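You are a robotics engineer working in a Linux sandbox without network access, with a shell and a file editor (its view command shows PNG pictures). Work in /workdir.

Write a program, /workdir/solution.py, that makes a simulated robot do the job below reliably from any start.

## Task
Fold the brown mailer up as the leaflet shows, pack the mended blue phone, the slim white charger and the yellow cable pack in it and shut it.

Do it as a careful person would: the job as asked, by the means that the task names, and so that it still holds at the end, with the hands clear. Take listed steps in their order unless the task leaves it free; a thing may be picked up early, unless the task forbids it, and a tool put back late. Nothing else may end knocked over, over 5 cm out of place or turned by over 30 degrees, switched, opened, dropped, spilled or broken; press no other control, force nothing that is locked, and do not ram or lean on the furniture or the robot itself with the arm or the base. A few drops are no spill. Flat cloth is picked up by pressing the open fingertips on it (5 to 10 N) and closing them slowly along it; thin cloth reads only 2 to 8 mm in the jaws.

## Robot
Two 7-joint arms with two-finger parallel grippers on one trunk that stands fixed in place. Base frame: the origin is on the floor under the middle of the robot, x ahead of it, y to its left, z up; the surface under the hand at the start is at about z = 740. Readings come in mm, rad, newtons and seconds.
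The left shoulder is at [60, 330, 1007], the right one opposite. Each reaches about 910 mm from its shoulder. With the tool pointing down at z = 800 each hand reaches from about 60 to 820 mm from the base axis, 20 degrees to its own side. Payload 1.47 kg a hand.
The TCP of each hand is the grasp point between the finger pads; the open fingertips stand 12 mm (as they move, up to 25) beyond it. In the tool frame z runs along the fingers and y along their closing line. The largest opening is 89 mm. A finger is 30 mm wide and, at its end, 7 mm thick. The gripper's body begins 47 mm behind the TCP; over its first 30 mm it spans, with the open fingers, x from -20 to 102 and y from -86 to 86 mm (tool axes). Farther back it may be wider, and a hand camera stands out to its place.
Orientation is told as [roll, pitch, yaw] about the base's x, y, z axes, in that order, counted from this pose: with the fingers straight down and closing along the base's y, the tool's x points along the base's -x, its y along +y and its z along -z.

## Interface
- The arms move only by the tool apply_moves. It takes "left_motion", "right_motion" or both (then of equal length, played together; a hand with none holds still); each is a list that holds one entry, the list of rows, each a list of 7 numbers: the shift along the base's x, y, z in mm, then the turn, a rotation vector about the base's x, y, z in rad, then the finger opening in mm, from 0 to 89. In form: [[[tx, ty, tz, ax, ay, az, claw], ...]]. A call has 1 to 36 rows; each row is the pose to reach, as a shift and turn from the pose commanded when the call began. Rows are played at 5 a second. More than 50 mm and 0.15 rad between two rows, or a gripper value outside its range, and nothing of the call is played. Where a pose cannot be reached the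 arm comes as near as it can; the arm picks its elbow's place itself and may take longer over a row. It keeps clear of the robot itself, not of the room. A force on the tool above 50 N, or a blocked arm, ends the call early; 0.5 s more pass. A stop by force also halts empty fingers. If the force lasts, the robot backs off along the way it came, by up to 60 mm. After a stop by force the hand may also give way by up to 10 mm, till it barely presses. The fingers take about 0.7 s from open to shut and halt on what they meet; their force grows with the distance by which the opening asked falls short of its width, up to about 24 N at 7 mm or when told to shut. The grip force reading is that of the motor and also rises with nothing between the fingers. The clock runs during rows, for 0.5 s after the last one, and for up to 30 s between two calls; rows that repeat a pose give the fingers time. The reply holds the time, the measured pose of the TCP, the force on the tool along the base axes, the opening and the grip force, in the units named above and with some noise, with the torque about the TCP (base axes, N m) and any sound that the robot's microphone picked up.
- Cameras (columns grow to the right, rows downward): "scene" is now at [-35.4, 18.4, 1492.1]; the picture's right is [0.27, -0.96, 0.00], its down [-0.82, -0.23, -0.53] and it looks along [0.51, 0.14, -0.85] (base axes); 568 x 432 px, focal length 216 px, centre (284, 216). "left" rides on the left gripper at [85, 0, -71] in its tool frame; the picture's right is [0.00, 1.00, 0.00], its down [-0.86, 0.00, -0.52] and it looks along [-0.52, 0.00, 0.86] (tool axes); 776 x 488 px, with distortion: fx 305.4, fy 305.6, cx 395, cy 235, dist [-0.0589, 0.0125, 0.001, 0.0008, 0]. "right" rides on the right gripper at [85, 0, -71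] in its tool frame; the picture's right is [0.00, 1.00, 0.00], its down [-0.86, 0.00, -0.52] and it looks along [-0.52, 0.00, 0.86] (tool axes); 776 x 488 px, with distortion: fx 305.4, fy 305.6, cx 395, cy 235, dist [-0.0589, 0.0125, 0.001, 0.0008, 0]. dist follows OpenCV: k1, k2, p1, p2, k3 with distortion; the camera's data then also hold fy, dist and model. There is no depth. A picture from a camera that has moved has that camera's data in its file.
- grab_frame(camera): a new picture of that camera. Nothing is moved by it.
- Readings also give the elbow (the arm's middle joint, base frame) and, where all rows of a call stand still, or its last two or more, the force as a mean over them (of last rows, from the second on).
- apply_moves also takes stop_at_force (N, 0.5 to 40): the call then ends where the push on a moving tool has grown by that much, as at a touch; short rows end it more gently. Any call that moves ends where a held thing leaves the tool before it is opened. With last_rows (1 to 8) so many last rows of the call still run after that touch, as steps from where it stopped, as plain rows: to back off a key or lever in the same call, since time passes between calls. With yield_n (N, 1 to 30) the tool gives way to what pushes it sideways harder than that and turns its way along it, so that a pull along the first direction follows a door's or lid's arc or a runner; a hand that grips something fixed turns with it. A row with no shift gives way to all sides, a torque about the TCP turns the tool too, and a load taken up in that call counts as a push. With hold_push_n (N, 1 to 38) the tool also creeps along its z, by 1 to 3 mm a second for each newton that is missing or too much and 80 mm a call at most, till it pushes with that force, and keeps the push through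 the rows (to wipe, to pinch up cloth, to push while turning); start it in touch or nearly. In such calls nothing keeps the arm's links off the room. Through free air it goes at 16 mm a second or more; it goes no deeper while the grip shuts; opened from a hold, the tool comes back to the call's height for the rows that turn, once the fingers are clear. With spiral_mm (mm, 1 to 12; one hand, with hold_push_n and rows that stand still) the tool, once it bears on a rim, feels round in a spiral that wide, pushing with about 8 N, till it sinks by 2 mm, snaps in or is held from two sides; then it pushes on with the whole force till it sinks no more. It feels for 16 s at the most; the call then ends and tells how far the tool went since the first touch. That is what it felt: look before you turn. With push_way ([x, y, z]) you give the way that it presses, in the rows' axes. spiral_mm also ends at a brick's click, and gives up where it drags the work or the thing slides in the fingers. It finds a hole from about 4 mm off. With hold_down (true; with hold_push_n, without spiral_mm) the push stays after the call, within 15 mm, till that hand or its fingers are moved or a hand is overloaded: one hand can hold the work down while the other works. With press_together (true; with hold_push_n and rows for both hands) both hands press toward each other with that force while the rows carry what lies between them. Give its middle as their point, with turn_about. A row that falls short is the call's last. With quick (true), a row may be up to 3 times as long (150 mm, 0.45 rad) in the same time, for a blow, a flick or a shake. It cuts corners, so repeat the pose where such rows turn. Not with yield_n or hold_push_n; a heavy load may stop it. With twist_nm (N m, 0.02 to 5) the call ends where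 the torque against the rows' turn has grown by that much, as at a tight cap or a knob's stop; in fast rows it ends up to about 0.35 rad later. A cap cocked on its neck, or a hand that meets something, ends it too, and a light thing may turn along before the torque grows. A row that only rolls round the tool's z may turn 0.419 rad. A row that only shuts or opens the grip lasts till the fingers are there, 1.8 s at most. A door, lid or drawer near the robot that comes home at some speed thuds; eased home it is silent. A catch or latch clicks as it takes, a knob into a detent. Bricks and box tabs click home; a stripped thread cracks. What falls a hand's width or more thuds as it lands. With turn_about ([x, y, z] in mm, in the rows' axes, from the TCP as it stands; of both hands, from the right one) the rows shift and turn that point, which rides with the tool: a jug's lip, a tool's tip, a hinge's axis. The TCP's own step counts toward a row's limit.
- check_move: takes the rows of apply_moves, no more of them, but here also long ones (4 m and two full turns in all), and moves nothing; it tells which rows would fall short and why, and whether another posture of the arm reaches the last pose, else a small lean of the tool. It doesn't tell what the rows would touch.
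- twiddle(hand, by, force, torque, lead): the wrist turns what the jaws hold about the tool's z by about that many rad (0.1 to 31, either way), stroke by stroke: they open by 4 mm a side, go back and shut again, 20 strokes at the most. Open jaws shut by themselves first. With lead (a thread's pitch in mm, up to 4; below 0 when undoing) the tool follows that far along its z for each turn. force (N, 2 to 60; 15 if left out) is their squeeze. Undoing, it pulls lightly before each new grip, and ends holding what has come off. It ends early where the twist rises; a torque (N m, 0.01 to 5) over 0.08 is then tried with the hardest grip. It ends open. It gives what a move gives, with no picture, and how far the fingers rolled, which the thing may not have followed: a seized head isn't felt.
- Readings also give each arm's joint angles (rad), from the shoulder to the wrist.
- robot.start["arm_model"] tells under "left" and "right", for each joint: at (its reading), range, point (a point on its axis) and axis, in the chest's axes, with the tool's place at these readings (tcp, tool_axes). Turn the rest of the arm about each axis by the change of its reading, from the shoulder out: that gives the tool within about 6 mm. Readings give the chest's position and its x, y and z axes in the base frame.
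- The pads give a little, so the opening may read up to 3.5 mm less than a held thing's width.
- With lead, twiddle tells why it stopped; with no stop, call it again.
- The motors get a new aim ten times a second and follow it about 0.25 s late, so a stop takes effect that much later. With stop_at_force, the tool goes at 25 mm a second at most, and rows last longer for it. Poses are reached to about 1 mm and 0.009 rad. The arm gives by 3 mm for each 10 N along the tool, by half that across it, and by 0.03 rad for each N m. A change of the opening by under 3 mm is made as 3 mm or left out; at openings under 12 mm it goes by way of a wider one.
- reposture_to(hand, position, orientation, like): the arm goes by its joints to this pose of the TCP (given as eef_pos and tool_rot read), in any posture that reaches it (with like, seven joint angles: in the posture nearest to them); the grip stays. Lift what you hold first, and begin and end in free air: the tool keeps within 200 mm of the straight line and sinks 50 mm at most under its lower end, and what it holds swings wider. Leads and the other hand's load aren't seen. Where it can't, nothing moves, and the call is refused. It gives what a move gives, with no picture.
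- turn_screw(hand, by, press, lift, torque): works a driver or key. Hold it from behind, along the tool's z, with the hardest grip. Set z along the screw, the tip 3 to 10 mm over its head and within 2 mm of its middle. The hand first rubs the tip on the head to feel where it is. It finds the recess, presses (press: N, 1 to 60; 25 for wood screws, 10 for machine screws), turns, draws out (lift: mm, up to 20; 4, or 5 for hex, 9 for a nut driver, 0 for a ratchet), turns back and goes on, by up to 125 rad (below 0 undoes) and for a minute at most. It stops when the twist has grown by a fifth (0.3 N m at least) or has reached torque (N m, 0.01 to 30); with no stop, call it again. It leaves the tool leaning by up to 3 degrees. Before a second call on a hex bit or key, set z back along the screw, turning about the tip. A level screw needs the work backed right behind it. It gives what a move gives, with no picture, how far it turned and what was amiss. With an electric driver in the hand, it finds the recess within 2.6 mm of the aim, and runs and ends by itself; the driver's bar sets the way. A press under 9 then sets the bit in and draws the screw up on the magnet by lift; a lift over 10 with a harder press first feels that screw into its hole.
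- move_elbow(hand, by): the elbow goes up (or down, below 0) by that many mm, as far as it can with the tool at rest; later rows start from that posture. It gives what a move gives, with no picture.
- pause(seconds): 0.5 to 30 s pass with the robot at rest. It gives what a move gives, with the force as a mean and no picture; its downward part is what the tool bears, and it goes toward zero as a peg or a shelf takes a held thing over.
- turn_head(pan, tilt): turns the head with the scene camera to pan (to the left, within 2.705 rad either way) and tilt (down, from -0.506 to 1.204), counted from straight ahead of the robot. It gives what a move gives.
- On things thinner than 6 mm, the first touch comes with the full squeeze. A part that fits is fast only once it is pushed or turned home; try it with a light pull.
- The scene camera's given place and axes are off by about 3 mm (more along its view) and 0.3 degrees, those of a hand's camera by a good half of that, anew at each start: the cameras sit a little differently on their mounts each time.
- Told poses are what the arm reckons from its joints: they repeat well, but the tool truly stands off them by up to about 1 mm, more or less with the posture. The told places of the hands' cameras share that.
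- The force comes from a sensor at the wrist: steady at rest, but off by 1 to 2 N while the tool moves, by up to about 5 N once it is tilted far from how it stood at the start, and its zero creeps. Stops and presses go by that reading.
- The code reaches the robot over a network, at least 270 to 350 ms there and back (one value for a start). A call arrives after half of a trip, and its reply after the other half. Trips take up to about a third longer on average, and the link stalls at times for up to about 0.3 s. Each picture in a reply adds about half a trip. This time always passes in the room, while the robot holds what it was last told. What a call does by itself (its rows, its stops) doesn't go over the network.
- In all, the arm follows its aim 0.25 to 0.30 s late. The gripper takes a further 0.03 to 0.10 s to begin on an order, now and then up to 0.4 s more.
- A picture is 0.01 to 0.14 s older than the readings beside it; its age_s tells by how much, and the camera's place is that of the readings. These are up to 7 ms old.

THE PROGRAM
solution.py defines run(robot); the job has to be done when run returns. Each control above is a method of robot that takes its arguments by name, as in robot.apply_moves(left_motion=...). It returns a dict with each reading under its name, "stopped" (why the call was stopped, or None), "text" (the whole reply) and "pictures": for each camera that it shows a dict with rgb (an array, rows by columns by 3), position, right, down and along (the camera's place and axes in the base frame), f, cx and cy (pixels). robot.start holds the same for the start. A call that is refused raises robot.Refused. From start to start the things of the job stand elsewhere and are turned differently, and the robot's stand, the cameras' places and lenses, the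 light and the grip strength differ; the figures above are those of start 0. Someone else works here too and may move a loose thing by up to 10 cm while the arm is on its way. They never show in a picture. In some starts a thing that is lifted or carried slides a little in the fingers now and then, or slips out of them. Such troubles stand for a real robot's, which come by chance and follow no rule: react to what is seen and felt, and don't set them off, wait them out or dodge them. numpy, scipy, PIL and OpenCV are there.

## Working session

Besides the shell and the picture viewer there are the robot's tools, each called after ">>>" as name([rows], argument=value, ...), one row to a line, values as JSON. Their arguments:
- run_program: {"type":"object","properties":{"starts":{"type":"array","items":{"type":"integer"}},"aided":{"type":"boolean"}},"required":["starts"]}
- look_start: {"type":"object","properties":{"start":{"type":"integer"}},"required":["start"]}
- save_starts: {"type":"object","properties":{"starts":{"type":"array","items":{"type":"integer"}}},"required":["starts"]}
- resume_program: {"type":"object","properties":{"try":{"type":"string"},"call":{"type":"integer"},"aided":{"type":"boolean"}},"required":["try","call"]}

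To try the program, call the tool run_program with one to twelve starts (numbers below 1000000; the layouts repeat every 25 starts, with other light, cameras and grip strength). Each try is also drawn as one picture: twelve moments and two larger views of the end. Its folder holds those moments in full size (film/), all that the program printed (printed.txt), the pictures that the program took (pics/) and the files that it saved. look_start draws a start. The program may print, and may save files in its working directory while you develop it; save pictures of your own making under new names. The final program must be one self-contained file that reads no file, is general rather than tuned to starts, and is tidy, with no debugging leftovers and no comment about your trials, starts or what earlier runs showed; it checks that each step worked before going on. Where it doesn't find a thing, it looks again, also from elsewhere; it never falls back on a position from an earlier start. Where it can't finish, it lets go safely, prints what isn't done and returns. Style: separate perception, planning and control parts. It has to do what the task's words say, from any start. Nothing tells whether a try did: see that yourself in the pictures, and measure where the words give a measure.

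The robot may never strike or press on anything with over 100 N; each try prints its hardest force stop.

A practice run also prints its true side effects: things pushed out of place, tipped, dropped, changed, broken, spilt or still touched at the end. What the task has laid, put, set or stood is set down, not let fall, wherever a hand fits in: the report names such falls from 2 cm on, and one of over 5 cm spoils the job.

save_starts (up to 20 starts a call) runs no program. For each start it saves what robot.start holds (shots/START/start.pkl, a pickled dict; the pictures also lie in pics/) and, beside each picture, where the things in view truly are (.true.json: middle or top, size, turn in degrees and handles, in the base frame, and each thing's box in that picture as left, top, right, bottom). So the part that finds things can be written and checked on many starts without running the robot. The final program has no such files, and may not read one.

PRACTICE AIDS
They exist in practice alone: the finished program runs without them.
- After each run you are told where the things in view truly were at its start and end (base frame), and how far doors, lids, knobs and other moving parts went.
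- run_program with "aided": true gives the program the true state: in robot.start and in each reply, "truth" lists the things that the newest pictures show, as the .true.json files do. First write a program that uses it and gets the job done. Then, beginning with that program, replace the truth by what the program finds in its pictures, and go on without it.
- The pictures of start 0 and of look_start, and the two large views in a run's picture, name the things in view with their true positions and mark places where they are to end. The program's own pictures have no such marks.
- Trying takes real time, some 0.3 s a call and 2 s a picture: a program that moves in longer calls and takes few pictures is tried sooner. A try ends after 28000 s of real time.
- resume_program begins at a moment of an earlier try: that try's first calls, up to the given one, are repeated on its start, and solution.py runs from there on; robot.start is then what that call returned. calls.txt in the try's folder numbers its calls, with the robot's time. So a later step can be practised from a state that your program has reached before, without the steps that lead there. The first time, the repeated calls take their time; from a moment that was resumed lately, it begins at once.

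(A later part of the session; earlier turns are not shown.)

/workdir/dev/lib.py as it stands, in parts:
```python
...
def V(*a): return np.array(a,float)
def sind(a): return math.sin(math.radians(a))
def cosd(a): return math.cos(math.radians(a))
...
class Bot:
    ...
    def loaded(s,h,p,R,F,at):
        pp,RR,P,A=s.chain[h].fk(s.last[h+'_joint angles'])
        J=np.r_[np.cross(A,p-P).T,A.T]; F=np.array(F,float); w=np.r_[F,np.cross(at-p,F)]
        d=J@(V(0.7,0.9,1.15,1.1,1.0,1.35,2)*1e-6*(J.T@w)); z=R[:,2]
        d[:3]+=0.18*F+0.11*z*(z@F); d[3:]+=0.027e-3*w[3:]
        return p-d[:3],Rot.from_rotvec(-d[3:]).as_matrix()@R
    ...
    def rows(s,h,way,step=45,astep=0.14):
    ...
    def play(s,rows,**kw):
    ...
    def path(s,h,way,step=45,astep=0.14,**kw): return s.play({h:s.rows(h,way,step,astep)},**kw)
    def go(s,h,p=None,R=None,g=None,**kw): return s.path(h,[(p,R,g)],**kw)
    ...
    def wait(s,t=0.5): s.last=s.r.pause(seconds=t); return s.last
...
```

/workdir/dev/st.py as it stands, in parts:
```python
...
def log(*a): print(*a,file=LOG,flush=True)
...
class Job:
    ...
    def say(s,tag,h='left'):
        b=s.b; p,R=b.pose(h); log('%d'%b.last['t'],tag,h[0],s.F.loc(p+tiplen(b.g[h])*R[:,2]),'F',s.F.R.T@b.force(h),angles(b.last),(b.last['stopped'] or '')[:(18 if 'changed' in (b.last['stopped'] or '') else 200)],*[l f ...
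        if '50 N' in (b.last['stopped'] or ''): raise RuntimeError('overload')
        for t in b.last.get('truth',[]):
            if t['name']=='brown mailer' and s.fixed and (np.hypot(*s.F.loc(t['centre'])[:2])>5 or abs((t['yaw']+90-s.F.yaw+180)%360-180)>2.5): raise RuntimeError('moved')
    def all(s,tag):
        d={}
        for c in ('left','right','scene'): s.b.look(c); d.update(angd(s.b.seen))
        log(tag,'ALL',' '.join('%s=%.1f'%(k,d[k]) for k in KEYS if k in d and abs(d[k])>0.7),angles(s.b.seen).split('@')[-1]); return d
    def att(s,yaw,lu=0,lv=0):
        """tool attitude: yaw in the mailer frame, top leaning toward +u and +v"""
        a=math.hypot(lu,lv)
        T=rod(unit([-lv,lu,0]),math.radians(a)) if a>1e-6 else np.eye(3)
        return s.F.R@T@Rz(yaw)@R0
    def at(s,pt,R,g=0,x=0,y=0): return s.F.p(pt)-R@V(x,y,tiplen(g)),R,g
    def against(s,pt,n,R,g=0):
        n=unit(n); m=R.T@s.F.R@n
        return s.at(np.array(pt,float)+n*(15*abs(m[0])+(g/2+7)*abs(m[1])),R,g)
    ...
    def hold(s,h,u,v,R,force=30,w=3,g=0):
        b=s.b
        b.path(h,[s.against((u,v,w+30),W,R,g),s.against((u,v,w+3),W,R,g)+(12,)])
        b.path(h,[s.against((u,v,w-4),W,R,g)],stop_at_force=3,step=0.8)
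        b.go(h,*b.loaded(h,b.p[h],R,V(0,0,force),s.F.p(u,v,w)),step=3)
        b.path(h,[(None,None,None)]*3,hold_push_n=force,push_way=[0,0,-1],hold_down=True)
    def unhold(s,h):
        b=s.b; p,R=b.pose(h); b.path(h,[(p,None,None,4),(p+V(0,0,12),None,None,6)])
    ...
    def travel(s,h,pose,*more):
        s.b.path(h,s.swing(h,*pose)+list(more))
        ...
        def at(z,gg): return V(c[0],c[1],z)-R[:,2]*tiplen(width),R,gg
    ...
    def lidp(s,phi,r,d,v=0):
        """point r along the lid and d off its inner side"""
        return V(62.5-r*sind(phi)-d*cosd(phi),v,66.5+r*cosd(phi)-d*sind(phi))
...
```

```bash
cd /workdir; tail -8 runs/054_start0/calls.txt; cat >> dev/st.py <<'EOF'
    def ridge(s,phi,F,R,v=8):
        pt=s.lidp(phi,119.6,0,v)+W*2
        p,R,g=s.against(pt,W,R)
        return s.b.loaded('left',p,R,W*F,s.F.p(pt))+(0,)
    def shut2(s,phi0,psi0):
        b=s.b; RL=s.att(0,0,40); RR=s.att(0,0,-45)
        def flap(phi,a,r=45): return s.at(s.lidp(phi,119.6,0,-8)+V(-r*sind(a)+1.5*cosd(a)-15,0,r*cosd(a)+5),RR)
        up=lambda d:s.against(s.lidp(phi0,119.6,0,8)+U*5+W*d,W,RL)
        b.path('left',[s.at((10,160,230),RL),up(35),up(14)+(8,)]); b.path('left',[up(-4)],stop_at_force=3,step=1); s.say('touch')
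        for phi in (phi0,phi0+6,30,38,46,54):
            b.go('left',*s.ridge(phi,min(14,4.2/sind(phi)),RL),step=3); s.say(phi)
        b.path('right',[s.at((-130,-160,170),RR),flap(54,80,55),flap(54,100,52)+(8,)]+[flap(54,a,50)+(5,) for a in (115,130)]); s.say('flap half','right')
        b.path('right',[flap(54,a)+(4,) for a in (145,157,168)]); s.say('flap folded','right')
        for phi,r in ((59,44),(64,38),(69,29)):
            b.play({'left':b.rows('left',[s.ridge(phi,4,RL)],3),'right':b.rows('right',[flap(phi,172,r)],3)}); s.say(phi); s.say(phi,'right')
        b.path('right',[s.at((-110,-30,95),RR)+(8,),s.at((-110,-200,130),RR)]); s.say('flap in','right')
        for phi in (76,83,90):
            b.go('left',*s.ridge(phi,4,RL),step=3); s.say(phi)
        b.path('left',[(None,None,None)]*12,hold_push_n=15,push_way=[0,0,-1]); s.say('pressed shut')
        b.wait(5); s.unhold('left'); b.path('left',[s.at((-20,200,170),RL)]); s.say('clear'); b.wait(20); s.all('end')
EOF
cat > dev/x.py <<'EOF'
def run(robot):
    s=Job(robot); b=s.b; b.g={'left':0,'right':0}; s.fixed=False
    s.shut2(18,45)
EOF
./mk; cat ll
```

```text
285 723.4 s apply_moves
286 725.6 s apply_moves
287 727.8 s apply_moves
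288 731.1 s apply_moves
289 731.4 s grab_frame
290 731.9 s grab_frame
291 732.4 s grab_frame
292 732.9 s grab_frame
#!/bin/bash
./lg $1 ${2:-1} ${3:-330} | sed -E 's/[lr][fb]e=[0-9.]* //g; s/ [lr](ow|wt|iw)=[0-9.-]*//g; s/ [fb]w=[0-9.]*//g'
```

>>> resume_program(try="054_start0", call=288, aided=true)

```text
start 0: the program ran to its end; ended at 805 s after 26 calls; force stops 0; side effects: none; picture: runs/055_start0/film.png
truly, at the start (base frame, mm): brown mailer middle [423.0, 274.0, 741.0], turned -108.0 degrees; mended blue phone middle [585.0, -119.0, 754.0], turned 172.0 degrees; brown mailer inside top [427.0, 273.0, 743.0], turned -108.0 degrees; slim white charger middle [491.0, -106.0, 754.0], turned 172.0 degrees; yellow cable pack middle [406.0, -95.0, 754.0], turned 82.0 degrees; small job board middle [486.0, -106.0, 759.0], turned 82.0 degrees; brown mailer back wall middle [513.0, 246.0, 741.0], turned to -0.0 degrees (shut 90.0, open 0.0); brown mailer lid middle [601.0, 218.0, 741.0], turned to -0.0 degrees (shut 90.0, open 0.0); brown mailer right back ear middle [474.0, 125.0, 741.0], turned to 0.0 degrees (shut 90.0, open 0.0); brown mailer left back ear middle [550.0, 368.0, 741.0], turned to 0.0 degrees (shut 90.0, open 0.0); brown mailer right outer wall middle [383.0, 144.0, 741.0], turned to 0.0 degrees (shut 90.0, open 0.0); brown mailer left outer wall middle [464.0, 404.0, 741.0], turned to 0.0 degrees (shut 90.0, open 0.0); brown mailer front wall middle [334.0, 302.0, 741.0], turned to 0.0 degrees (shut 90.0, open 0.0); brown mailer right inner wall middle [361.0, 77.0, 741.0], turned to 0.0 degrees (shut 90.0, open 0.0); brown mailer right lid wing middle [567.0, 107.0, 741.0], turned to 0.0 degrees (shut 90.0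, open 0.0); brown mailer left lid wing middle [637.0, 329.0, 741.0], turned to 0.0 degrees (shut 90.0, open 0.0)
truly, at the end (base frame, mm): brown mailer middle [544.0, 153.0, 741.0], turned -110.0 degrees; mended blue phone middle [531.0, 153.0, 768.0], turned 161.0 degrees; brown mailer left wall top middle [578.0, 247.0, 807.0], turned to 89.6 degrees (shut 90.0, open 0.0); brown mailer left lid wing middle [571.0, 242.0, 804.0], turned to 88.6 degrees (shut 90.0, open 0.0); brown mailer left outer wall middle [580.0, 250.0, 774.0], turned to 89.6 degrees (shut 90.0, open 0.0); brown mailer right wall top middle [509.0, 59.0, 807.0], turned to 89.0 degrees (shut 90.0, open 0.0); brown mailer right lid wing middle [507.0, 68.0, 804.0], turned to 88.6 degrees (shut 90.0, open 0.0); brown mailer right outer wall middle [508.0, 56.0, 774.0], turned to 89.6 degrees (shut 90.0, open 0.0); brown mailer tuck flap middle [470.0, 180.0, 833.0], turned to 45.6 degrees (shut 90.0, open 0.0); small job board middle [486.0, -106.0, 759.0], turned 82.0 degrees; brown mailer lid middle [547.0, 152.0, 826.0], turned to 69.6 degrees (shut 90.0, open 0.0); brown mailer front wall middle [487.0, 174.0, 774.0], turned to 91.0 degrees (shut 90.0, open 0.0); brown mailer back wall middle [601.0, 132.0, 774.0], turned to 91.1 degrees (shut 90.0, open 0.0); mailer leaflet middle [868.0, 231.0, 873.0], turned -111.0 degrees
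truly, parts that move: brown mailer back wall turns from 90 (shut) to 0 (open) degrees: -0 at the start, -0 to 91.2 on the way, 91.1 at the end; brown mailer lid turns from 90 (shut) to 0 (open) degrees: -0 at the start, -0 to 85.3 on the way, 69.6 at the end; brown mailer right back ear turns from 90 (shut) to 0 (open) degrees: 0 at the start, 0 to 0 on the way, 0 at the end; brown mailer left back ear turns from 90 (shut) to 0 (open) degrees: 0 at the start, 0 to 0 on the way, 0 at the end; brown mailer right outer wall turns from 90 (shut) to 0 (open) degrees: 0 at the start, 0 to 89.6 on the way, 89.6 at the end; brown mailer left outer wall turns from 90 (shut) to 0 (open) degrees: 0 at the start, 0 to 89.6 on the way, 89.6 at the end; brown mailer front wall turns from 90 (shut) to 0 (open) degrees: 0 at the start, 0 to 91.2 on the way, 91 at the end; brown mailer right inner wall turns from 90 (shut) to 0 (open) degrees: 0 at the start, 0 to 97.6 on the way, 90.3 at the end
```

```bash
cd /workdir; ./ll 055; cat runs/055_start0/printed.txt
```

```text
738 touch l [ 31.1   8.1 185.8] F [-0.4 -0.5  0.9] lid=18.5 llw=78.1 rlw=78.3 tf=45.1 @497,163,741 y-22 t0 stopped in row 16 
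740 18 l [ 24.    8.2 182.1] F [-1.2 -0.3  4.8] lid=21.9 llw=80.3 rlw=80.4 tf=45.1 @497,163,741 y-22 t0 
741 24 l [ 15.1   8.  180.9] F [ 2.3 -0.8  6.8] lid=24.0 llw=81.5 rlw=81.6 tf=49.0 @497,163,743 y-22 t1 
743 30 l [  1.7   7.3 173. ] F [-0.2 -1.4  1.6] lid=31.2 llw=85.9 rlw=86.0 tf=49.9 @497,163,741 y-22 t0 
745 38 l [-11.6   7.9 164.7] F [ 0.4 -0.7  1.8] lid=37.3 llw=87.2 rlw=87.1 tf=49.8 @497,163,741 y-22 t0 
747 46 l [-24.2   7.4 154.1] F [0.2 0.2 2.1] lid=44.7 llw=88.0 rlw=88.0 tf=47.1 @497,163,741 y-22 t0 
749 54 l [-34.4   7.4 142. ] F [-1.6 -0.5  3.5] lid=52.1 llw=88.2 rlw=88.2 tf=46.6 @497,163,741 y-22 t0 
753 flap half r [-88.7  -7.6 110.2] F [-0.1  3.7  1.8] lid=53.6 llw=88.2 rlw=88.2 tf=73.6 @498,163,741 y-21 t0 
756 flap folded r [-58.8  -8.3  97.9] F [0.2 2.7 1.7] lid=57.7 llw=88.3 rlw=88.3 tf=77.1 @528,157,741 y-16 t0 
758 59 l [-41.    7.1 132.7] F [-1.1 -0.5 -0.1] lid=61.7 llw=88.4 rlw=88.4 tf=74.9 @528,157,741 y-16 t0 
758 59 r [-62.6  -8.1  88.9] F [0.2 3.7 1.3] lid=61.7 llw=88.4 rlw=88.4 tf=74.9 @528,157,741 y-16 t0 
759 64 l [-45.4   7.2 123.9] F [-0.9 -0.5  0.2] lid=63.2 llw=88.5 rlw=88.5 tf=71.6 @528,157,741 y-16 t0 
759 64 r [-66.3  -8.   86.2] F [0.8 3.3 1.4] lid=63.2 llw=88.5 rlw=88.5 tf=71.6 @528,157,741 y-16 t0 
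761 69 l [-49.6   7.2 114.2] F [-0.9 -0.6  0.2] lid=63.1 llw=88.5 rlw=88.5 tf=69.8 @528,157,741 y-16 t0 
761 69 r [-69.6  -7.8  85.4] F [0.5 2.2 0.9] lid=63.1 llw=88.5 rlw=88.5 tf=69.8 @528,157,741 y-16 t0 
764 flap in r [-109.5 -200.8  129.2] F [ 1.5  3.5 -0.1] lid=60.9 llw=88.4 rlw=88.4 tf=58.4 @529,157,741 y-16 t0 
766 76 l [-53.8   7.2 100.9] F [-2.3 -0.2  1.9] lid=67.1 llw=88.6 rlw=88.6 tf=58.4 @529,157,741 y-16 t0 
767 83 l [-56.7   7.5  85.9] F [-2.5 -0.4  1.7] lid=73.3 llw=88.7 rlw=88.7 tf=58.4 @530,156,741 y-17 t0 
769 90 l [-57.3   7.6  71.9] F [-2.  -0.7  1.6] lid=79.4 llw=88.8 rlw=88.8 tf=58.0 @530,156,741 y-17 t0 
773 pressed shut l [-58.    6.7  41.5] F [-3.  -0.5  3.1] lid=85.3 llw=88.9 rlw=88.9 tf=64.7 @534,155,741 y-17 t0 
782 clear l [-20.4 199.9 170.6] F [-0.8 -0.3  0.2] llw=88.6 rlw=88.6 tf=45.6 @544,153,741 y-20 t0 
end ALL lid=69.6 llw=88.6 rlw=88.6 tf=45.6 544,153,741 y-20 t0
```

View /workdir/runs/055_start0/film.png

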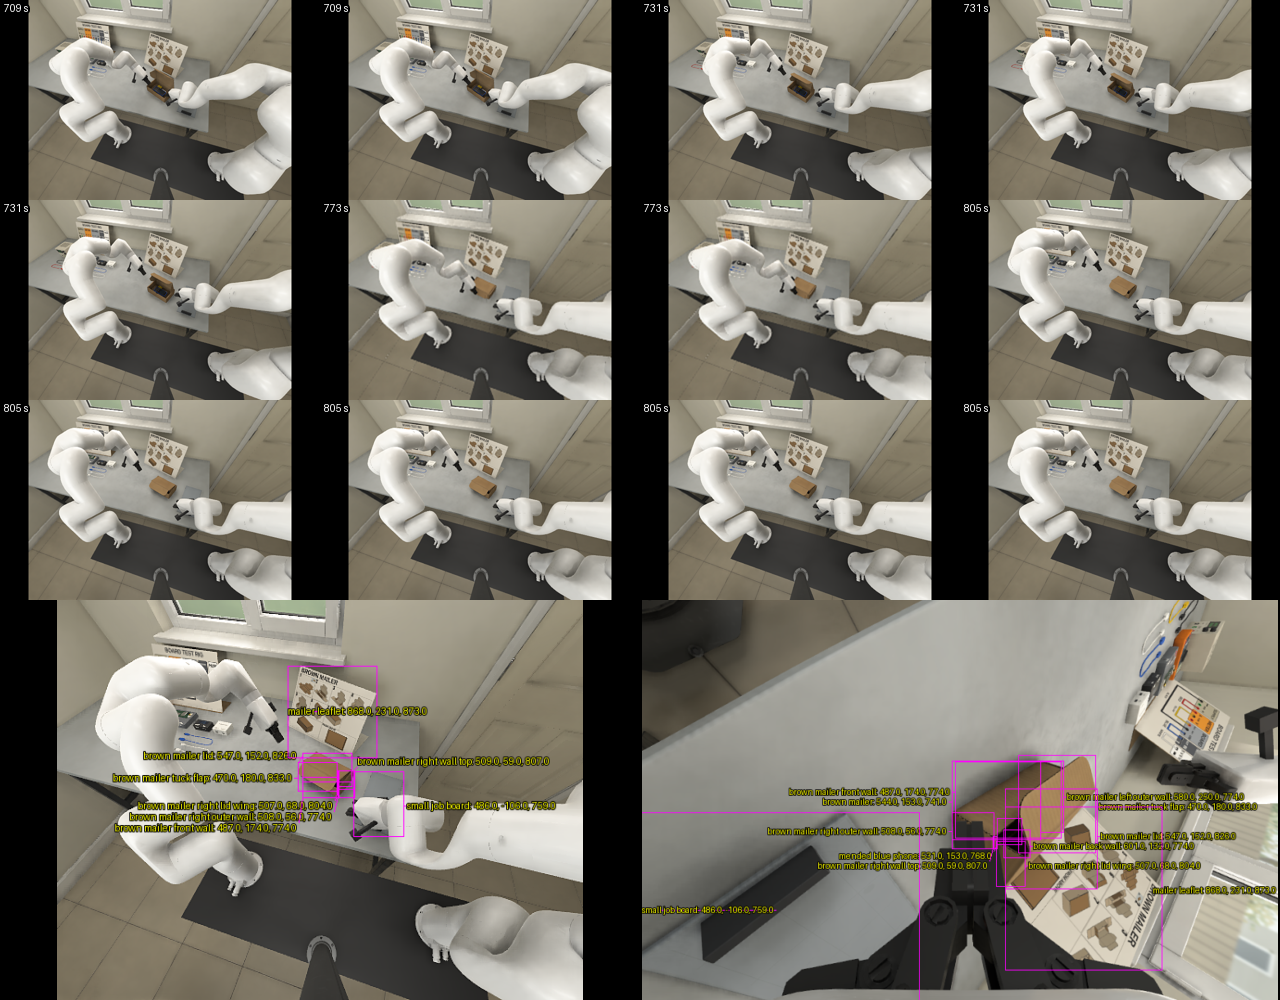

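```bash
cd /workdir; cat >> dev/st.py <<'EOF'
    def rim_hold(s,h,side,u=-42):
        R=s.att(0,0,45*side)
        s.travel(h,s.at((u-10,side*190,150),R),s.at((u,side*110,115),R)); s.hold(h,u,side*96,R,22,68); s.say('rim',h)
    def rim_leave(s,h,side,u=-42):
        b=s.b; s.unhold(h); b.path(h,[s.at((u-5,side*130,95),b.R[h])+(15,),s.at((u-10,side*200,150),b.R[h])])
    def lid_push(s,h,side,stops):
        b=s.b; R=s.att(0,0,45*side)
        def back(phi,off=0): return s.at(s.lidp(phi,95,-1.5-off,0)+U*15+W*5,R)
        b.path(h,[s.at((110,side*200,175),R),back(-3,15)])
        for phi in stops:
            b.go(h,*back(phi),step=3); s.say(phi,h)
    def tuck(s,h,side):
        b=s.b; yaw=270 if side<0 else 90
        def pose(phi,psi,lean,d=38,up=0):
            A=s.lidp(phi,119.6+d*cosd(psi)+1.5*sind(psi),d*sind(psi)-1.5*cosd(psi)); R=s.att(yaw,-lean)
            y=V(cosd(lean),0,sind(lean)); n=V(cosd(phi),0,sind(phi))
            g=(s.lidp(phi,0,-1.5)-A)@n/(y@n)
            log('gap',g)
            return s.at(A+y*g/2+W*up,R,g)
        return pose
EOF
cat > dev/x.py <<'EOF'
def run(robot):
    s=Job(robot); b=s.b; b.g={'left':0,'right':0}; s.fixed=False
    s.all('start')
    s.rim_hold('left',1)
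    s.lid_push('right',-1,(5,10,14,18,22,26,31,36))
    s.all('pushed')
EOF
./mk; sed -n 1,60p runs/051_start0/log.txt | tail -32 | sed -E 's/[lr][fb]e=[0-9.]* //g; s/ [lr](ow|wt|iw)=[0-9.-]*//g; s/ [fb]w=[0-9.]*//g' | cut -c1-200
```

```text
655 bias r [ 59.8  -2.4 245. ] F [-0.1 -2.5  7.9] llw=0.8 rlw=1.1 @484,174,741 y-24 t0 
657 bias r [ 48.4  -1.5 244.4] F [-0.4 -4.1 11.8] lid=3.3 llw=0.8 rlw=1.1 @485,174,741 y-24 t0 
659 bias r [ 36.1  -1.4 243.5] F [-1.2 -4.9 14.7] lid=6.6 llw=0.8 rlw=1.1 tf=1.0 @485,174,741 y-24 t0 
661 35 r [ 50.4  -1.  244.7] F [-0.8 -4.1  8.3] lid=2.2 llw=0.8 rlw=1.1 tf=1.0 @485,174,742 y-23 t0 
663 55 r [ 34.2  -0.9 242.8] F [-2.2 -7.1 20.4] lid=7.2 llw=0.8 rlw=1.1 tf=1.4 @485,174,742 y-23 t0 
665 75 r [ 21.9   0.7 211.4] F [-1.7 -1.4  4.2] lid=-0.9 llw=0.8 rlw=1.1 tf=70.4 @486,174,746 y-23 t4 
667 95 r [ 17.1   0.7 191.6] F [-1.4 -1.   3. ] lid=-0.9 llw=0.8 rlw=1.1 tf=90.9 @486,174,746 y-23 t4 
671 flap r [   0.5 -149.5  269.8] F [-0.4  0.1 -0.3] lid=1.5 llw=0.8 rlw=1.1 tf=45.5 @486,174,741 y-23 t0 
flap ALL lid=1.5 llw=0.8 rlw=1.1 tf=45.5 486,174,741 y-23 t0
688 at wings l [ 73.8 157.1 134.9] F [-1.3 -0.5  0.8] llw=0.8 rlw=1.1 @486,174,741 y-23 t0 
690 12 l [ 53.9 150.5 134.1] F [-0.7  5.2 -0.3] llw=5.6 rlw=6.8 @485,175,742 y-23 t0 
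690 12 r [  55.9 -149.3  134.3] F [ 2.1 -1.8 -0.3] llw=5.6 rlw=6.8 @485,175,742 y-23 t0 
692 25 l [ 42.9 149.4 134.1] F [-1.1  7.9 -0.9] llw=15.3 rlw=18.3 @484,176,742 y-23 t0 
692 25 r [  44.7 -146.9  133.9] F [ 0.9 -4.9  1.1] llw=15.3 rlw=18.3 @484,176,742 y-23 t0 
694 40 l [ 31.9 137.5 134.1] F [-1.1  1.8 -0.7] llw=47.3 rlw=36.5 @493,177,741 y-25 t0 
694 40 r [  32.1 -136.3  134.1] F [1.6 0.7 0.2] llw=47.3 rlw=36.5 @493,177,741 y-25 t0 
696 55 l [ 23.4 124.5 133.7] F [-1.2  1.   0. ] llw=64.9 rlw=50.8 @494,177,741 y-26 t0 
696 55 r [  23.3 -126.6  133.9] F [1.  1.2 0.3] llw=64.9 rlw=50.8 @494,177,741 y-26 t0 
697 70 l [ 17.1 113.7 133.4] F [-1.6  0.6  0. ] llw=78.6 rlw=64.5 @494,178,741 y-25 t0 
697 70 r [  16.7 -113.7  133.7] F [ 1.9  2.5 -0.5] llw=78.6 rlw=64.5 @494,178,741 y-25 t0 
701 90 l [ 34.5  92.5 142. ] F [-0.8  1.5 -1. ] lid=-3.9 llw=97.2 rlw=92.1 tf=45.4 @503,170,742 y-24 t0 
701 90 r [ 35.2 -92.3 142.1] F [ 1.4  2.4 -1. ] lid=-3.9 llw=97.2 rlw=92.1 tf=45.4 @503,170,742 y-24 t0 
702 15 l [ 17.   92.6 134.1] F [-0.7  1.   0.1] llw=97.2 rlw=91.3 @502,170,742 y-25 t0 
702 15 r [ 17.1 -92.8 133.9] F [ 2.2  2.9 -0.3] llw=97.2 rlw=91.3 @502,170,742 y-25 t0 
704 30 l [ -0.5  91.2 119.3] F [-1.1 -0.3  0.2] llw=55.6 rlw=90.0 @501,171,741 y-25 t0 
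704 30 r [ -0.2 -92.4 119.9] F [ 1.9  3.5 -0.1] llw=55.6 rlw=90.0 @501,171,741 y-25 t0 
707 45 l [-12.6  92.8 101.9] F [-1.1 -0.6  0.2] llw=53.9 rlw=50.7 @501,172,741 y-25 t0 
707 45 r [-13.3 -91.6 101.3] F [ 1.7  4.2 -0.4] llw=53.9 rlw=50.7 @501,172,741 y-25 t0 
708 58 l [-20.6  92.9  83. ] F [-1.2 -0.2  0.2] llw=53.9 rlw=50.7 @501,172,741 y-25 t0 
708 58 r [-19.9 -92.3  83.7] F [ 1.8  3.9 -0.2] llw=53.9 rlw=50.7 @501,172,741 y-25 t0 
711 wings in l [ -9.5 165.2 114.3] F [-1.  -0.5  0.1] llw=53.9 rlw=50.7 @501,172,741 y-25 t0 
wings ALL lid=1.2 llw=53.9 rlw=50.7 tf=45.3 501,172,741 y-25 t0
```

>>> resume_program(try="051_start0", call=279, aided=true)

```text
start 0: the program ran to its end; ended at 743 s after 21 calls; force stops 0; side effects: mailer lid is still touched; mailer left side is still touched; mailer left roll is still touched; picture: runs/056_start0/film.png
truly, at the start (base frame, mm): brown mailer middle [423.0, 274.0, 741.0], turned -108.0 degrees; mended blue phone middle [585.0, -119.0, 754.0], turned 172.0 degrees; brown mailer inside top [427.0, 273.0, 743.0], turned -108.0 degrees; slim white charger middle [491.0, -106.0, 754.0], turned 172.0 degrees; yellow cable pack middle [406.0, -95.0, 754.0], turned 82.0 degrees; small job board middle [486.0, -106.0, 759.0], turned 82.0 degrees; brown mailer back wall middle [513.0, 246.0, 741.0], turned to -0.0 degrees (shut 90.0, open 0.0); brown mailer lid middle [601.0, 218.0, 741.0], turned to -0.0 degrees (shut 90.0, open 0.0); brown mailer right back ear middle [474.0, 125.0, 741.0], turned to 0.0 degrees (shut 90.0, open 0.0); brown mailer left back ear middle [550.0, 368.0, 741.0], turned to 0.0 degrees (shut 90.0, open 0.0); brown mailer right outer wall middle [383.0, 144.0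, 741.0], turned to 0.0 degrees (shut 90.0, open 0.0); brown mailer left outer wall middle [464.0, 404.0, 741.0], turned to 0.0 degrees (shut 90.0, open 0.0); brown mailer front wall middle [334.0, 302.0, 741.0], turned to 0.0 degrees (shut 90.0, open 0.0); brown mailer right inner wall middle [361.0, 77.0, 741.0], turned to 0.0 degrees (shut 90.0, open 0.0); brown mailer right lid wing middle [567.0, 107.0, 741.0], turned to 0.0 degrees (shut 90.0, open 0.0); brown mailer left lid wing middle [637.0, 329.0, 741.0], turned to 0.0 degrees (shut 90.0, open 0.0)
truly, at the end (base frame, mm): brown mailer middle [493.0, 172.0, 742.0], turned -119.0 degrees; mended blue phone middle [482.0, 177.0, 768.0], turned 151.0 degrees; brown mailer inside top [497.0, 170.0, 743.0], turned -119.0 degrees; yellow cable pack middle [514.0, 203.0, 751.0], turned 150.0 degrees; brown mailer left wall top middle [542.0, 260.0, 806.0], turned to 95.7 degrees (shut 90.0, open 0.0); brown mailer lid middle [523.0, 156.0, 861.0], turned to 24.1 degrees (shut 90.0, open 0.0); brown mailer left front ear middle [512.0, 276.0, 773.0], turned to 89.5 degrees (shut 90.0, open 0.0); brown mailer tuck flap middle [477.0, 181.0, 924.0], turned to 45.3 degrees (shut 90.0, open 0.0); brown mailer left lid wing middle [561.0, 258.0, 854.0], turned to 47.7 degrees (shut 90.0, open 0.0); brown mailer left outer wall middle [543.0, 263.0, 774.0], turned to 89.5 degrees (shut 90.0, open 0.0); brown mailer left inner wall middle [540.0, 257.0, 774.0], turned to 84.7 degrees (shut 90.0, open 0.0); brown mailer right lid wing middle [456.0, 68.0, 854.0], turned to 46.3 degrees (shut 90.0, open 0.0); brown mailer front wall middle [439.0, 202.0, 774.0], turned to 89.5 degrees (shut 90.0, open 0.0); brown mailer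 back wall middle [546.0, 143.0, 774.0], turned to 91.2 degrees (shut 90.0, open 0.0); brown mailer right wall top middle [444.0, 85.0, 806.0], turned to 95.0 degrees (shut 90.0, open 0.0); brown mailer right inner wall middle [446.0, 87.0, 774.0], turned to 85.3 degrees (shut 90.0, open 0.0)
truly, parts that move: brown mailer back wall turns from 90 (shut) to 0 (open) degrees: -0 at the start, -0 to 91.2 on the way, 91.2 at the end; brown mailer lid turns from 90 (shut) to 0 (open) degrees: -0 at the start, -0 to 24.1 on the way, 24.1 at the end; brown mailer right back ear turns from 90 (shut) to 0 (open) degrees: 0 at the start, 0 to 0 on the way, 0 at the end; brown mailer left back ear turns from 90 (shut) to 0 (open) degrees: 0 at the start, 0 to 0 on the way, 0 at the end; brown mailer right outer wall turns from 90 (shut) to 0 (open) degrees: 0 at the start, 0 to 89.6 on the way, 89.6 at the end; brown mailer left outer wall turns from 90 (shut) to 0 (open) degrees: 0 at the start, 0 to 90 on the way, 89.5 at the end; brown mailer front wall turns from 90 (shut) to 0 (open) degrees: 0 at the start, 0 to 89.5 on the way, 89.5 at the end; brown mailer right inner wall turns from 90 (shut) to 0 (open) degrees: 0 at the start, 0 to 97.6 on the way, 85.3 at the end
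```

```bash
cd /workdir; ./ll 056; cat runs/056_start0/printed.txt
```

```text
start ALL lid=1.2 llw=53.9 rlw=50.7 tf=45.3 501,172,741 y-25 t0
723 rim l [-41.6  95.5  70. ] F [-1.2 -0.5 20.6] lid=1.2 llw=53.9 rlw=50.7 tf=45.3 @501,172,741 y-25 t0 
730 5 r [ 70.6  -0.5 166.9] F [2.1 4.4 0.5] lid=6.1 llw=53.9 rlw=50.7 tf=45.3 @501,172,741 y-25 t0 
732 10 r [ 62.   -0.5 165.4] F [2.3 2.7 0.2] lid=9.9 llw=53.9 rlw=50.7 tf=45.3 @501,172,741 y-25 t0 
733 14 r [ 55.9  -0.5 164.4] F [2.9 4.4 0.5] lid=12.6 llw=53.9 rlw=50.6 tf=45.3 @501,172,741 y-25 t0 
735 18 r [ 50.6  -1.1 163.1] F [3.8 3.7 1. ] lid=14.5 llw=53.9 rlw=50.3 tf=45.3 @500,172,742 y-25 t0 
736 22 r [ 44.5  -1.2 161.3] F [4.2 3.2 2.3] lid=17.3 llw=53.9 rlw=50.1 tf=45.3 @500,172,742 y-26 t0 
738 26 r [ 40.   -1.1 159.7] F [5.4 2.1 3. ] lid=19.9 llw=53.5 rlw=50.0 tf=45.3 @500,172,742 y-26 t0 
739 31 r [ 34.9  -1.1 157.5] F [7.6 1.4 5.6] lid=22.7 llw=52.2 rlw=49.7 tf=45.3 @499,172,742 y-26 t0 
740 36 r [ 29.4  -1.8 154.8] F [ 9.4 -0.3  8.7] lid=23.7 llw=49.8 rlw=48.3 tf=45.3 @494,172,742 y-28 t0 
pushed ALL lid=24.0 llw=48.2 rlw=46.8 tf=45.3 493,172,742 y-29 t0
```

```bash
cd /workdir; cat >> dev/st.py <<'EOF'
    def corner(s,pt,n,R,F=0,h='left'):
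        m=R.T@s.F.R@np.array(n,float); p,R,g=s.at(pt,R,0,-15*np.sign(m[0]),-7*np.sign(m[1]))
        return s.b.loaded(h,p,R,s.F.R@np.array(n,float)*F,s.F.p(pt))+(0,)
    def shut3(s,phi0,psi0):
        b=s.b; RL=s.att(0,0,40); RR=s.att(0,0,-45)
        def flap(phi,a,r=45): return s.corner(s.lidp(phi,119.6,0,-5)+V(-r*sind(a)+1.5*cosd(a),0,r*cosd(a)+1.5*sind(a)),(-1,0,1),RR)
        def wedge(phi,off=0,F=4): return s.corner(s.lidp(phi,45,-1.5-off,0),(cosd(phi),0,sind(phi)),RL,F)
        up=lambda d:s.against(s.lidp(phi0,119.6,0,0)+U*5+W*d,W,RL)
        b.path('left',[s.at((10,160,230),RL),up(35),up(14)+(8,)]); b.path('left',[up(-4)],stop_at_force=3,step=1); s.say('touch')
        b.path('left',[s.ridge(phi,F,RL,0) for phi,F in ((phi0,7),(phi0+6,7),(30,4),(38,3),(46,3),(54,3),(63,3))],step=3); s.say('ridge')
        b.path('left',[s.ridge(phi,0,RL,0) for phi in (54,46,38)]+[s.at((20,0,165),RL),wedge(48,15,0)],step=10); s.say('rest')
        b.path('left',[wedge(48,0,0),wedge(55)],step=2); s.say('wedge')
        b.path('right',[s.at((-130,-160,170),RR),flap(55,80,52),flap(55,100,50)+(8,)]); s.say('flap touch','right')
        for a in (115,130,145,157,168):
            b.go('right',*flap(55,a,48),step=4); s.say(a,'right'); s.say(a)
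        for phi,r in ((59,44),(64,38),(69,29)):
            b.play({'left':b.rows('left',[wedge(phi)],2),'right':b.rows('right',[flap(phi,172,r)],3)}); s.say(phi); s.say(phi,'right')
        b.path('right',[s.at((-110,-30,95),RR)+(8,),s.at((-110,-200,130),RR)]); s.say('flap in','right')
        b.path('left',[wedge(80)],step=2); s.say(80)
        b.path('left',[wedge(80,20,0),s.at((0,0,125),RL),s.at((-42,0,125),RL),s.against((-42,0,95),W,RL)],step=15); s.say('above')
        b.path('left',[s.against((-42,0,68),W,RL)],step=3); s.say('down')
        b.path('left',[(None,None,None)]*12,hold_push_n=12,push_way=[0,0,-1]); s.say('pressed shut')
        b.wait(5); s.unhold('left'); b.path('left',[s.at((-20,200,170),RL)]); s.say('clear'); b.wait(20); s.all('end')
EOF
cat > dev/x.py <<'EOF'
def run(robot):
    s=Job(robot); b=s.b; b.g={'left':0,'right':0}; s.fixed=False
    s.shut3(18,45)
EOF
./mk
```

```text
(no output)
```

>>> resume_program(try="054_start0", call=288, aided=true)

```text
start 0: the program ran to its end; ended at 816 s after 28 calls; force stops 0; side effects: none; picture: runs/057_start0/film.png
truly, at the start (base frame, mm): brown mailer middle [423.0, 274.0, 741.0], turned -108.0 degrees; mended blue phone middle [585.0, -119.0, 754.0], turned 172.0 degrees; brown mailer inside top [427.0, 273.0, 743.0], turned -108.0 degrees; slim white charger middle [491.0, -106.0, 754.0], turned 172.0 degrees; yellow cable pack middle [406.0, -95.0, 754.0], turned 82.0 degrees; small job board middle [486.0, -106.0, 759.0], turned 82.0 degrees; brown mailer back wall middle [513.0, 246.0, 741.0], turned to -0.0 degrees (shut 90.0, open 0.0); brown mailer lid middle [601.0, 218.0, 741.0], turned to -0.0 degrees (shut 90.0, open 0.0); brown mailer right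 back ear middle [474.0, 125.0, 741.0], turned to 0.0 degrees (shut 90.0, open 0.0); brown mailer left back ear middle [550.0, 368.0, 741.0], turned to 0.0 degrees (shut 90.0, open 0.0); brown mailer right outer wall middle [383.0, 144.0, 741.0], turned to 0.0 degrees (shut 90.0, open 0.0); brown mailer left outer wall middle [464.0, 404.0, 741.0], turned to 0.0 degrees (shut 90.0, open 0.0); brown mailer front wall middle [334.0, 302.0, 741.0], turned to 0.0 degrees (shut 90.0, open 0.0); brown mailer right inner wall middle [361.0, 77.0, 741.0], turned to 0.0 degrees (shut 90.0, open 0.0); brown mailer right lid wing middle [567.0, 107.0, 741.0], turned to 0.0 degrees (shut 90.0, open 0.0); brown mailer left lid wing middle [637.0, 329.0, 741.0], turned to 0.0 degrees (shut 90.0, open 0.0)
truly, at the end (base frame, mm): brown mailer middle [471.0, 174.0, 741.0], turned -109.0 degrees; mended blue phone middle [462.0, 172.0, 768.0], turned 162.0 degrees; yellow cable pack middle [486.0, 209.0, 751.0], turned 160.0 degrees; brown mailer right wall top middle [438.0, 80.0, 807.0], turned to 89.4 degrees (shut 90.0, open 0.0); brown mailer right lid wing middle [436.0, 89.0, 810.0], turned to 88.5 degrees (shut 90.0, open 0.0); brown mailer left wall top middle [503.0, 269.0, 807.0], turned to 89.8 degrees (shut 90.0, open 0.0); brown mailer left lid wing middle [496.0, 264.0, 810.0], turned to 88.5 degrees (shut 90.0, open 0.0); brown mailer right outer wall middle [437.0, 77.0, 774.0], turned to 89.6 degrees (shut 90.0, open 0.0); brown mailer left outer wall middle [505.0, 272.0, 774.0], turned to 89.6 degrees (shut 90.0, open 0.0); brown mailer tuck flap middle [399.0, 199.0, 845.0], turned to 46.3 degrees (shut 90.0, open 0.0); brown mailer lid middle [476.0, 173.0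, 831.0], turned to 64.3 degrees (shut 90.0, open 0.0); small job board middle [486.0, -106.0, 759.0], turned 82.0 degrees; brown mailer front wall middle [413.0, 194.0, 774.0], turned to 91.0 degrees (shut 90.0, open 0.0); brown mailer back wall middle [528.0, 155.0, 774.0], turned to 91.2 degrees (shut 90.0, open 0.0); mailer leaflet middle [868.0, 231.0, 873.0], turned -111.0 degrees
truly, parts that move: brown mailer back wall turns from 90 (shut) to 0 (open) degrees: -0 at the start, -0 to 91.2 on the way, 91.2 at the end; brown mailer lid turns from 90 (shut) to 0 (open) degrees: -0 at the start, -0 to 86.9 on the way, 64.3 at the end; brown mailer right back ear turns from 90 (shut) to 0 (open) degrees: 0 at the start, 0 to 0 on the way, 0 at the end; brown mailer left back ear turns from 90 (shut) to 0 (open) degrees: 0 at the start, 0 to 0 on the way, 0 at the end; brown mailer right outer wall turns from 90 (shut) to 0 (open) degrees: 0 at the start, 0 to 89.6 on the way, 89.6 at the end; brown mailer left outer wall turns from 90 (shut) to 0 (open) degrees: 0 at the start, 0 to 89.6 on the way, 89.6 at the end; brown mailer front wall turns from 90 (shut) to 0 (open) degrees: 0 at the start, 0 to 91.2 on the way, 91 at the end; brown mailer right inner wall turns from 90 (shut) to 0 (open) degrees: 0 at the start, 0 to 97.5 on the way, 89.9 at the end
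```

```bash
cd /workdir; ./ll 057; cat runs/057_start0/printed.txt
```

```text
738 touch l [ 31.7  -0.5 185.7] F [-0.7 -1.2  0.9] lid=18.4 llw=78.1 rlw=78.2 tf=45.1 @497,163,741 y-22 t0 stopped in row 16 
747 ridge l [-44.2  -0.3 126.5] F [-1.4 -1.   2.7] lid=60.9 llw=88.4 rlw=88.4 tf=45.8 @497,163,741 y-22 t0 
752 rest l [ 55.9  -6.2 112.5] F [-1.1 -0.3  0.4] lid=41.4 llw=87.7 rlw=87.8 tf=45.5 @497,163,741 y-22 t0 
755 wedge l [41.  -5.5 98.6] F [ 1.4 -0.3  3.7] lid=49.4 llw=88.1 rlw=88.1 tf=45.5 @497,163,741 y-22 t0 
758 flap touch r [-99.5   0.4 133. ] F [1.2 3.5 0.5] lid=51.3 llw=88.2 rlw=88.2 tf=50.5 @496,163,741 y-22 t0 
760 115 r [-94.3   0.4 120.9] F [-0.4  3.6  0.8] lid=51.8 llw=88.2 rlw=88.2 tf=64.3 @496,163,741 y-22 t0 
760 115 l [39.7 -5.7 97. ] F [-0.2 -0.1  1.8] lid=51.8 llw=88.2 rlw=88.2 tf=64.3 @496,163,741 y-22 t0 
761 130 r [-88.3   0.2 111.1] F [-0.3  3.6  1.5] lid=52.1 llw=88.2 rlw=88.2 tf=77.5 @496,163,741 y-22 t0 
761 130 l [39.7 -5.7 96.8] F [-0.7 -0.1  1.5] lid=52.1 llw=88.2 rlw=88.2 tf=77.5 @496,163,741 y-22 t0 
763 145 r [-79.2  -0.  101.9] F [-1.6  2.8  1.2] lid=54.7 llw=88.3 rlw=88.3 tf=86.3 @499,162,741 y-21 t0 
763 145 l [39.9 -5.9 97. ] F [-0.1 -0.6  1.1] lid=54.7 llw=88.3 rlw=88.3 tf=86.3 @499,162,741 y-21 t0 
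764 157 r [-71.   -0.2  96.1] F [-1.4  3.8  0.8] lid=55.3 llw=88.2 rlw=88.3 tf=97.7 @500,162,741 y-21 t0 
764 157 l [40.1 -5.9 97.1] F [ 0.2 -0.8  0.7] lid=55.3 llw=88.2 rlw=88.3 tf=97.7 @500,162,741 y-21 t0 
766 168 r [-63.4  -0.1  92.7] F [-2.1  3.7  0.9] lid=56.4 llw=88.3 rlw=88.3 tf=105.1 @502,161,741 y-21 t0 
766 168 l [39.9 -5.7 97.1] F [ 0.1 -0.4  2.2] lid=56.4 llw=88.3 rlw=88.3 tf=105.1 @502,161,741 y-21 t0 
767 59 l [38.9 -5.9 95.7] F [ 0.5 -0.7  4.1] lid=58.1 llw=88.3 rlw=88.3 tf=106.8 @503,161,741 y-21 t0 
767 59 r [-62.9   0.   88.9] F [-1.8  2.4  0.5] lid=58.1 llw=88.3 rlw=88.3 tf=106.8 @503,161,741 y-21 t0 
768 64 l [37.7 -5.9 93.5] F [ 0.9 -1.2  6.3] lid=60.2 llw=88.4 rlw=88.4 tf=103.3 @503,161,741 y-21 t0 
768 64 r [-66.3  -0.1  85.1] F [-1.2  4.  -0.5] lid=60.2 llw=88.4 rlw=88.4 tf=103.3 @503,161,741 y-21 t0 
770 69 l [37.2 -5.6 92.8] F [ 1.5 -1.3 11.6] lid=60.8 llw=88.4 rlw=88.4 tf=99.7 @503,161,741 y-21 t0 
770 69 r [-69.2   0.   85.8] F [0.1 2.6 0.1] lid=60.8 llw=88.4 rlw=88.4 tf=99.7 @503,161,741 y-21 t0 
773 flap in r [-109.3 -200.4  129.7] F [1.5 3.2 0.2] lid=67.5 llw=88.6 rlw=88.6 tf=58.6 @502,161,741 y-21 t0 
774 80 l [32.5 -6.  80.5] F [-0.6 -1.8  4.5] lid=76.7 llw=88.8 rlw=88.8 tf=58.5 @502,161,741 y-21 t0 
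777 above l [-42.6   0.2 100.4] F [-1.3  0.1  2.1] lid=70.3 llw=88.6 rlw=88.6 tf=58.4 @471,174,741 y-19 t0 
780 down l [-42.4   0.1  74.5] F [-2.2 -1.   6.3] lid=85.7 llw=88.9 rlw=89.0 tf=51.8 @471,174,741 y-19 t0 
783 pressed shut l [-42.2   0.3  73.4] F [-4.3 -1.2 12.4] lid=86.6 llw=89.0 rlw=89.0 tf=47.4 @471,174,741 y-19 t0 
793 clear l [-20.4 200.2 168.9] F [-0.8 -0.1  0.1] llw=88.5 rlw=88.5 tf=46.3 @471,174,741 y-19 t0 
end ALL lid=64.3 llw=88.5 rlw=88.5 tf=46.3 471,174,741 y-19 t0
```

```bash
cd /workdir; python3 - <<'EOF'
s=open('dev/st.py').read()
a=s.index("        for a in (115,130,145,157,168):"); 
s=s[:a]+'''        b.path('right',[flap(55,a,48) for a in (115,130,145,157,170)],step=4); s.say(170,'right'); s.say(170)
        for phi,r in ((59,46),(63,43),(67,37),(71,30)):
            b.play({'left':b.rows('left',[wedge(phi)],2),'right':b.rows('right',[flap(phi,179,r)],3)}); s.say(phi); s.say(phi,'right')
        b.path('right',[s.at((-110,-30,95),RR)+(8,),s.at((-110,-200,130),RR)]); s.say('flap in','right')
        b.path('left',[wedge(80)],step=2); s.say(80)
        b.path('left',[wedge(80,20,0),s.at((20,0,140),RL),s.at((-42,0,140),RL),s.against((-42,0,115),W,RL)],step=15); s.say('above')
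        b.path('left',[s.against((-42,0,68),W,RL)],step=3); s.say('down')
        b.path('left',[(None,None,None)]*12,hold_push_n=12,push_way=[0,0,-1]); s.say('pressed shut')
        b.wait(5); s.unhold('left'); b.path('left',[s.at((-20,200,170),RL)]); s.say('clear'); s.all('end'); b.wait(30); s.all('end')
'''
open('dev/st.py','w').write(s)
EOF
./mk
```

```text
(no output)
```

>>> resume_program(try="054_start0", call=288, aided=true)

```text
start 0: the program ran to its end; ended at 827 s after 28 calls; force stops 0; side effects: none; picture: runs/058_start0/film.png
truly, at the start (base frame, mm): brown mailer middle [423.0, 274.0, 741.0], turned -108.0 degrees; mended blue phone middle [585.0, -119.0, 754.0], turned 172.0 degrees; brown mailer inside top [427.0, 273.0, 743.0], turned -108.0 degrees; slim white charger middle [491.0, -106.0, 754.0], turned 172.0 degrees; yellow cable pack middle [406.0, -95.0, 754.0], turned 82.0 degrees; small job board middle [486.0, -106.0, 759.0], turned 82.0 degrees; brown mailer back wall middle [513.0, 246.0, 741.0], turned to -0.0 degrees (shut 90.0, open 0.0); brown mailer lid middle [601.0, 218.0, 741.0], turned to -0.0 degrees (shut 90.0, open 0.0); brown mailer right back ear middle [474.0, 125.0, 741.0], turned to 0.0 degrees (shut 90.0, open 0.0); brown mailer left back ear middle [550.0, 368.0, 741.0], turned to 0.0 degrees (shut 90.0, open 0.0); brown mailer right outer wall middle [383.0, 144.0, 741.0], turned to 0.0 degrees (shut 90.0, open 0.0); brown mailer left outer wall middle [464.0, 404.0, 741.0], turned to 0.0 degrees (shut 90.0, open 0.0); brown mailer front wall middle [334.0, 302.0, 741.0], turned to 0.0 degrees (shut 90.0, open 0.0); brown mailer right inner wall middle [361.0, 77.0, 741.0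], turned to 0.0 degrees (shut 90.0, open 0.0); brown mailer right lid wing middle [567.0, 107.0, 741.0], turned to 0.0 degrees (shut 90.0, open 0.0); brown mailer left lid wing middle [637.0, 329.0, 741.0], turned to 0.0 degrees (shut 90.0, open 0.0)
truly, at the end (base frame, mm): brown mailer middle [506.0, 159.0, 741.0], turned -110.0 degrees; brown mailer left wall top middle [541.0, 253.0, 807.0], turned to 89.5 degrees (shut 90.0, open 0.0); brown mailer right wall top middle [471.0, 65.0, 807.0], turned to 89.1 degrees (shut 90.0, open 0.0); brown mailer left outer wall middle [542.0, 256.0, 774.0], turned to 89.6 degrees (shut 90.0, open 0.0); brown mailer left lid wing middle [539.0, 245.0, 780.0], turned to 89.1 degrees (shut 90.0, open 0.0); brown mailer left inner wall middle [539.0, 250.0, 775.0], turned to 89.9 degrees (shut 90.0, open 0.0); brown mailer right outer wall middle [470.0, 62.0, 774.0], turned to 89.6 degrees (shut 90.0, open 0.0); brown mailer right inner wall middle [472.0, 69.0, 775.0], turned to 90.2 degrees (shut 90.0, open 0.0); small job board middle [486.0, -106.0, 759.0], turned 82.0 degrees; brown mailer front wall middle [448.0, 181.0, 774.0], turned to 89.3 degrees (shut 90.0, open 0.0); brown mailer lid middle [507.0, 159.0, 804.0], turned to 91.5 degrees (shut 90.0, open 0.0); brown mailer tuck flap middle [451.0, 179.0, 773.0], turned to 88.1 degrees (shut 90.0, open 0.0); brown mailer back wall middle [563.0, 138.0, 774.0], turned to 90.7 degrees (shut 90.0, open 0.0); mailer leaflet middle [868.0, 231.0, 873.0], turned -111.0 degrees
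truly, parts that move: brown mailer back wall turns from 90 (shut) to 0 (open) degrees: -0 at the start, -0 to 91.2 on the way, 90.7 at the end; brown mailer lid turns from 90 (shut) to 0 (open) degrees: -0 at the start, -0 to 91.5 on the way, 91.5 at the end; brown mailer right back ear turns from 90 (shut) to 0 (open) degrees: 0 at the start, 0 to 0 on the way, 0 at the end; brown mailer left back ear turns from 90 (shut) to 0 (open) degrees: 0 at the start, 0 to 0 on the way, 0 at the end; brown mailer right outer wall turns from 90 (shut) to 0 (open) degrees: 0 at the start, 0 to 89.6 on the way, 89.6 at the end; brown mailer left outer wall turns from 90 (shut) to 0 (open) degrees: 0 at the start, 0 to 89.6 on the way, 89.6 at the end; brown mailer front wall turns from 90 (shut) to 0 (open) degrees: 0 at the start, 0 to 89.5 on the way, 89.3 at the end; brown mailer right inner wall turns from 90 (shut) to 0 (open) degrees: 0 at the start, 0 to 97.5 on the way, 90.2 at the end
```

```bash
cd /workdir; ./ll 058; cat runs/058_start0/printed.txt
```

```text
738 touch l [ 31.4  -0.1 185.9] F [-1.  -0.6  1.1] lid=18.4 llw=78.1 rlw=78.2 tf=45.1 @497,163,741 y-22 t0 stopped in row 16 
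747 ridge l [-44.1  -0.5 126.6] F [-0.6 -0.7  1.2] lid=61.1 llw=88.4 rlw=88.4 tf=45.6 @497,163,741 y-22 t0 
752 rest l [ 55.5  -5.3 112.5] F [-0.8 -0.3  0.1] lid=40.3 llw=87.5 rlw=87.7 tf=45.5 @497,163,741 y-22 t0 
755 wedge l [40.8 -5.6 98.2] F [0.3 0.2 4.2] lid=49.6 llw=88.1 rlw=88.1 tf=45.5 @497,163,741 y-22 t0 
758 flap touch r [-100.     0.4  132.8] F [1.4 3.5 0.6] lid=51.7 llw=88.2 rlw=88.2 tf=49.9 @495,163,741 y-22 t0 
762 170 r [-61.9  -0.2  91.7] F [-2.6  2.3  0.4] lid=58.6 llw=88.3 rlw=88.4 tf=101.3 @506,159,741 y-20 t0 
762 170 l [40.5 -6.2 96.7] F [ 1.5 -0.5  2.3] lid=58.6 llw=88.3 rlw=88.4 tf=101.3 @506,159,741 y-20 t0 
764 59 l [39.2 -6.  94.9] F [ 2.2 -1.2  3.2] lid=60.7 llw=88.4 rlw=88.4 tf=107.0 @506,159,741 y-20 t0 
764 59 r [-58.7  -0.2  86.5] F [-2.6  2.9  0.8] lid=60.7 llw=88.4 rlw=88.4 tf=107.0 @506,159,741 y-20 t0 
765 63 l [37.7 -6.1 92.4] F [ 1.4 -1.   3.9] lid=63.6 llw=88.5 rlw=88.5 tf=104.5 @506,159,741 y-20 t0 
765 63 r [-61.6  -0.5  80.8] F [-1.6  2.9 -0.3] lid=63.6 llw=88.5 rlw=88.5 tf=104.5 @506,159,741 y-20 t0 
766 67 l [36.4 -6.3 90.1] F [ 1.2 -0.2  4.8] lid=66.3 llw=88.5 rlw=88.5 tf=103.7 @506,159,741 y-20 t0 
766 67 r [-64.1  -0.3  80.8] F [ 1.5  3.5 -0.3] lid=66.3 llw=88.5 rlw=88.5 tf=103.7 @506,159,741 y-20 t0 
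768 71 l [35.4 -6.1 88. ] F [ 1.4 -1.   5.8] lid=68.5 llw=88.6 rlw=88.6 tf=103.2 @506,159,741 y-20 t0 
768 71 r [-67.2   0.3  79.9] F [ 1.5  3.5 -0.2] lid=68.5 llw=88.6 rlw=88.6 tf=103.2 @506,159,741 y-20 t0 
771 flap in r [-109.  -200.3  129.6] F [ 1.7  3.4 -0.3] lid=69.4 llw=88.6 rlw=88.6 tf=102.9 @506,159,741 y-20 t0 
772 80 l [32.8 -6.  79.8] F [-0.1 -0.   3.8] lid=78.3 llw=88.8 rlw=88.8 tf=99.0 @506,159,741 y-20 t0 
776 above l [-41.5  -0.8 119.8] F [-0.8 -0.4  0.1] lid=78.3 llw=88.8 rlw=88.8 tf=99.0 @506,159,741 y-20 t0 
780 down l [-42.1  -0.7  73.6] F [-1.4 -0.2  1.8] lid=87.6 llw=89.0 rlw=89.0 tf=92.0 @506,159,741 y-20 t0 
783 pressed shut l [-41.2  -0.3  66.1] F [-3.7 -0.9 11.9] lid=91.5 llw=89.1 rlw=89.1 tf=88.1 @506,159,741 y-20 t0 
792 clear l [-21.3 199.4 169.2] F [-0.9 -0.2  0.2] llw=89.1 rlw=89.1 @506,159,741 y-20 t0 
end ALL lid=91.5 llw=89.1 rlw=89.1 tf=88.1 506,159,741 y-20 t0
end ALL lid=91.5 llw=89.1 tf=88.1 506,159,741 y-20 t0
```

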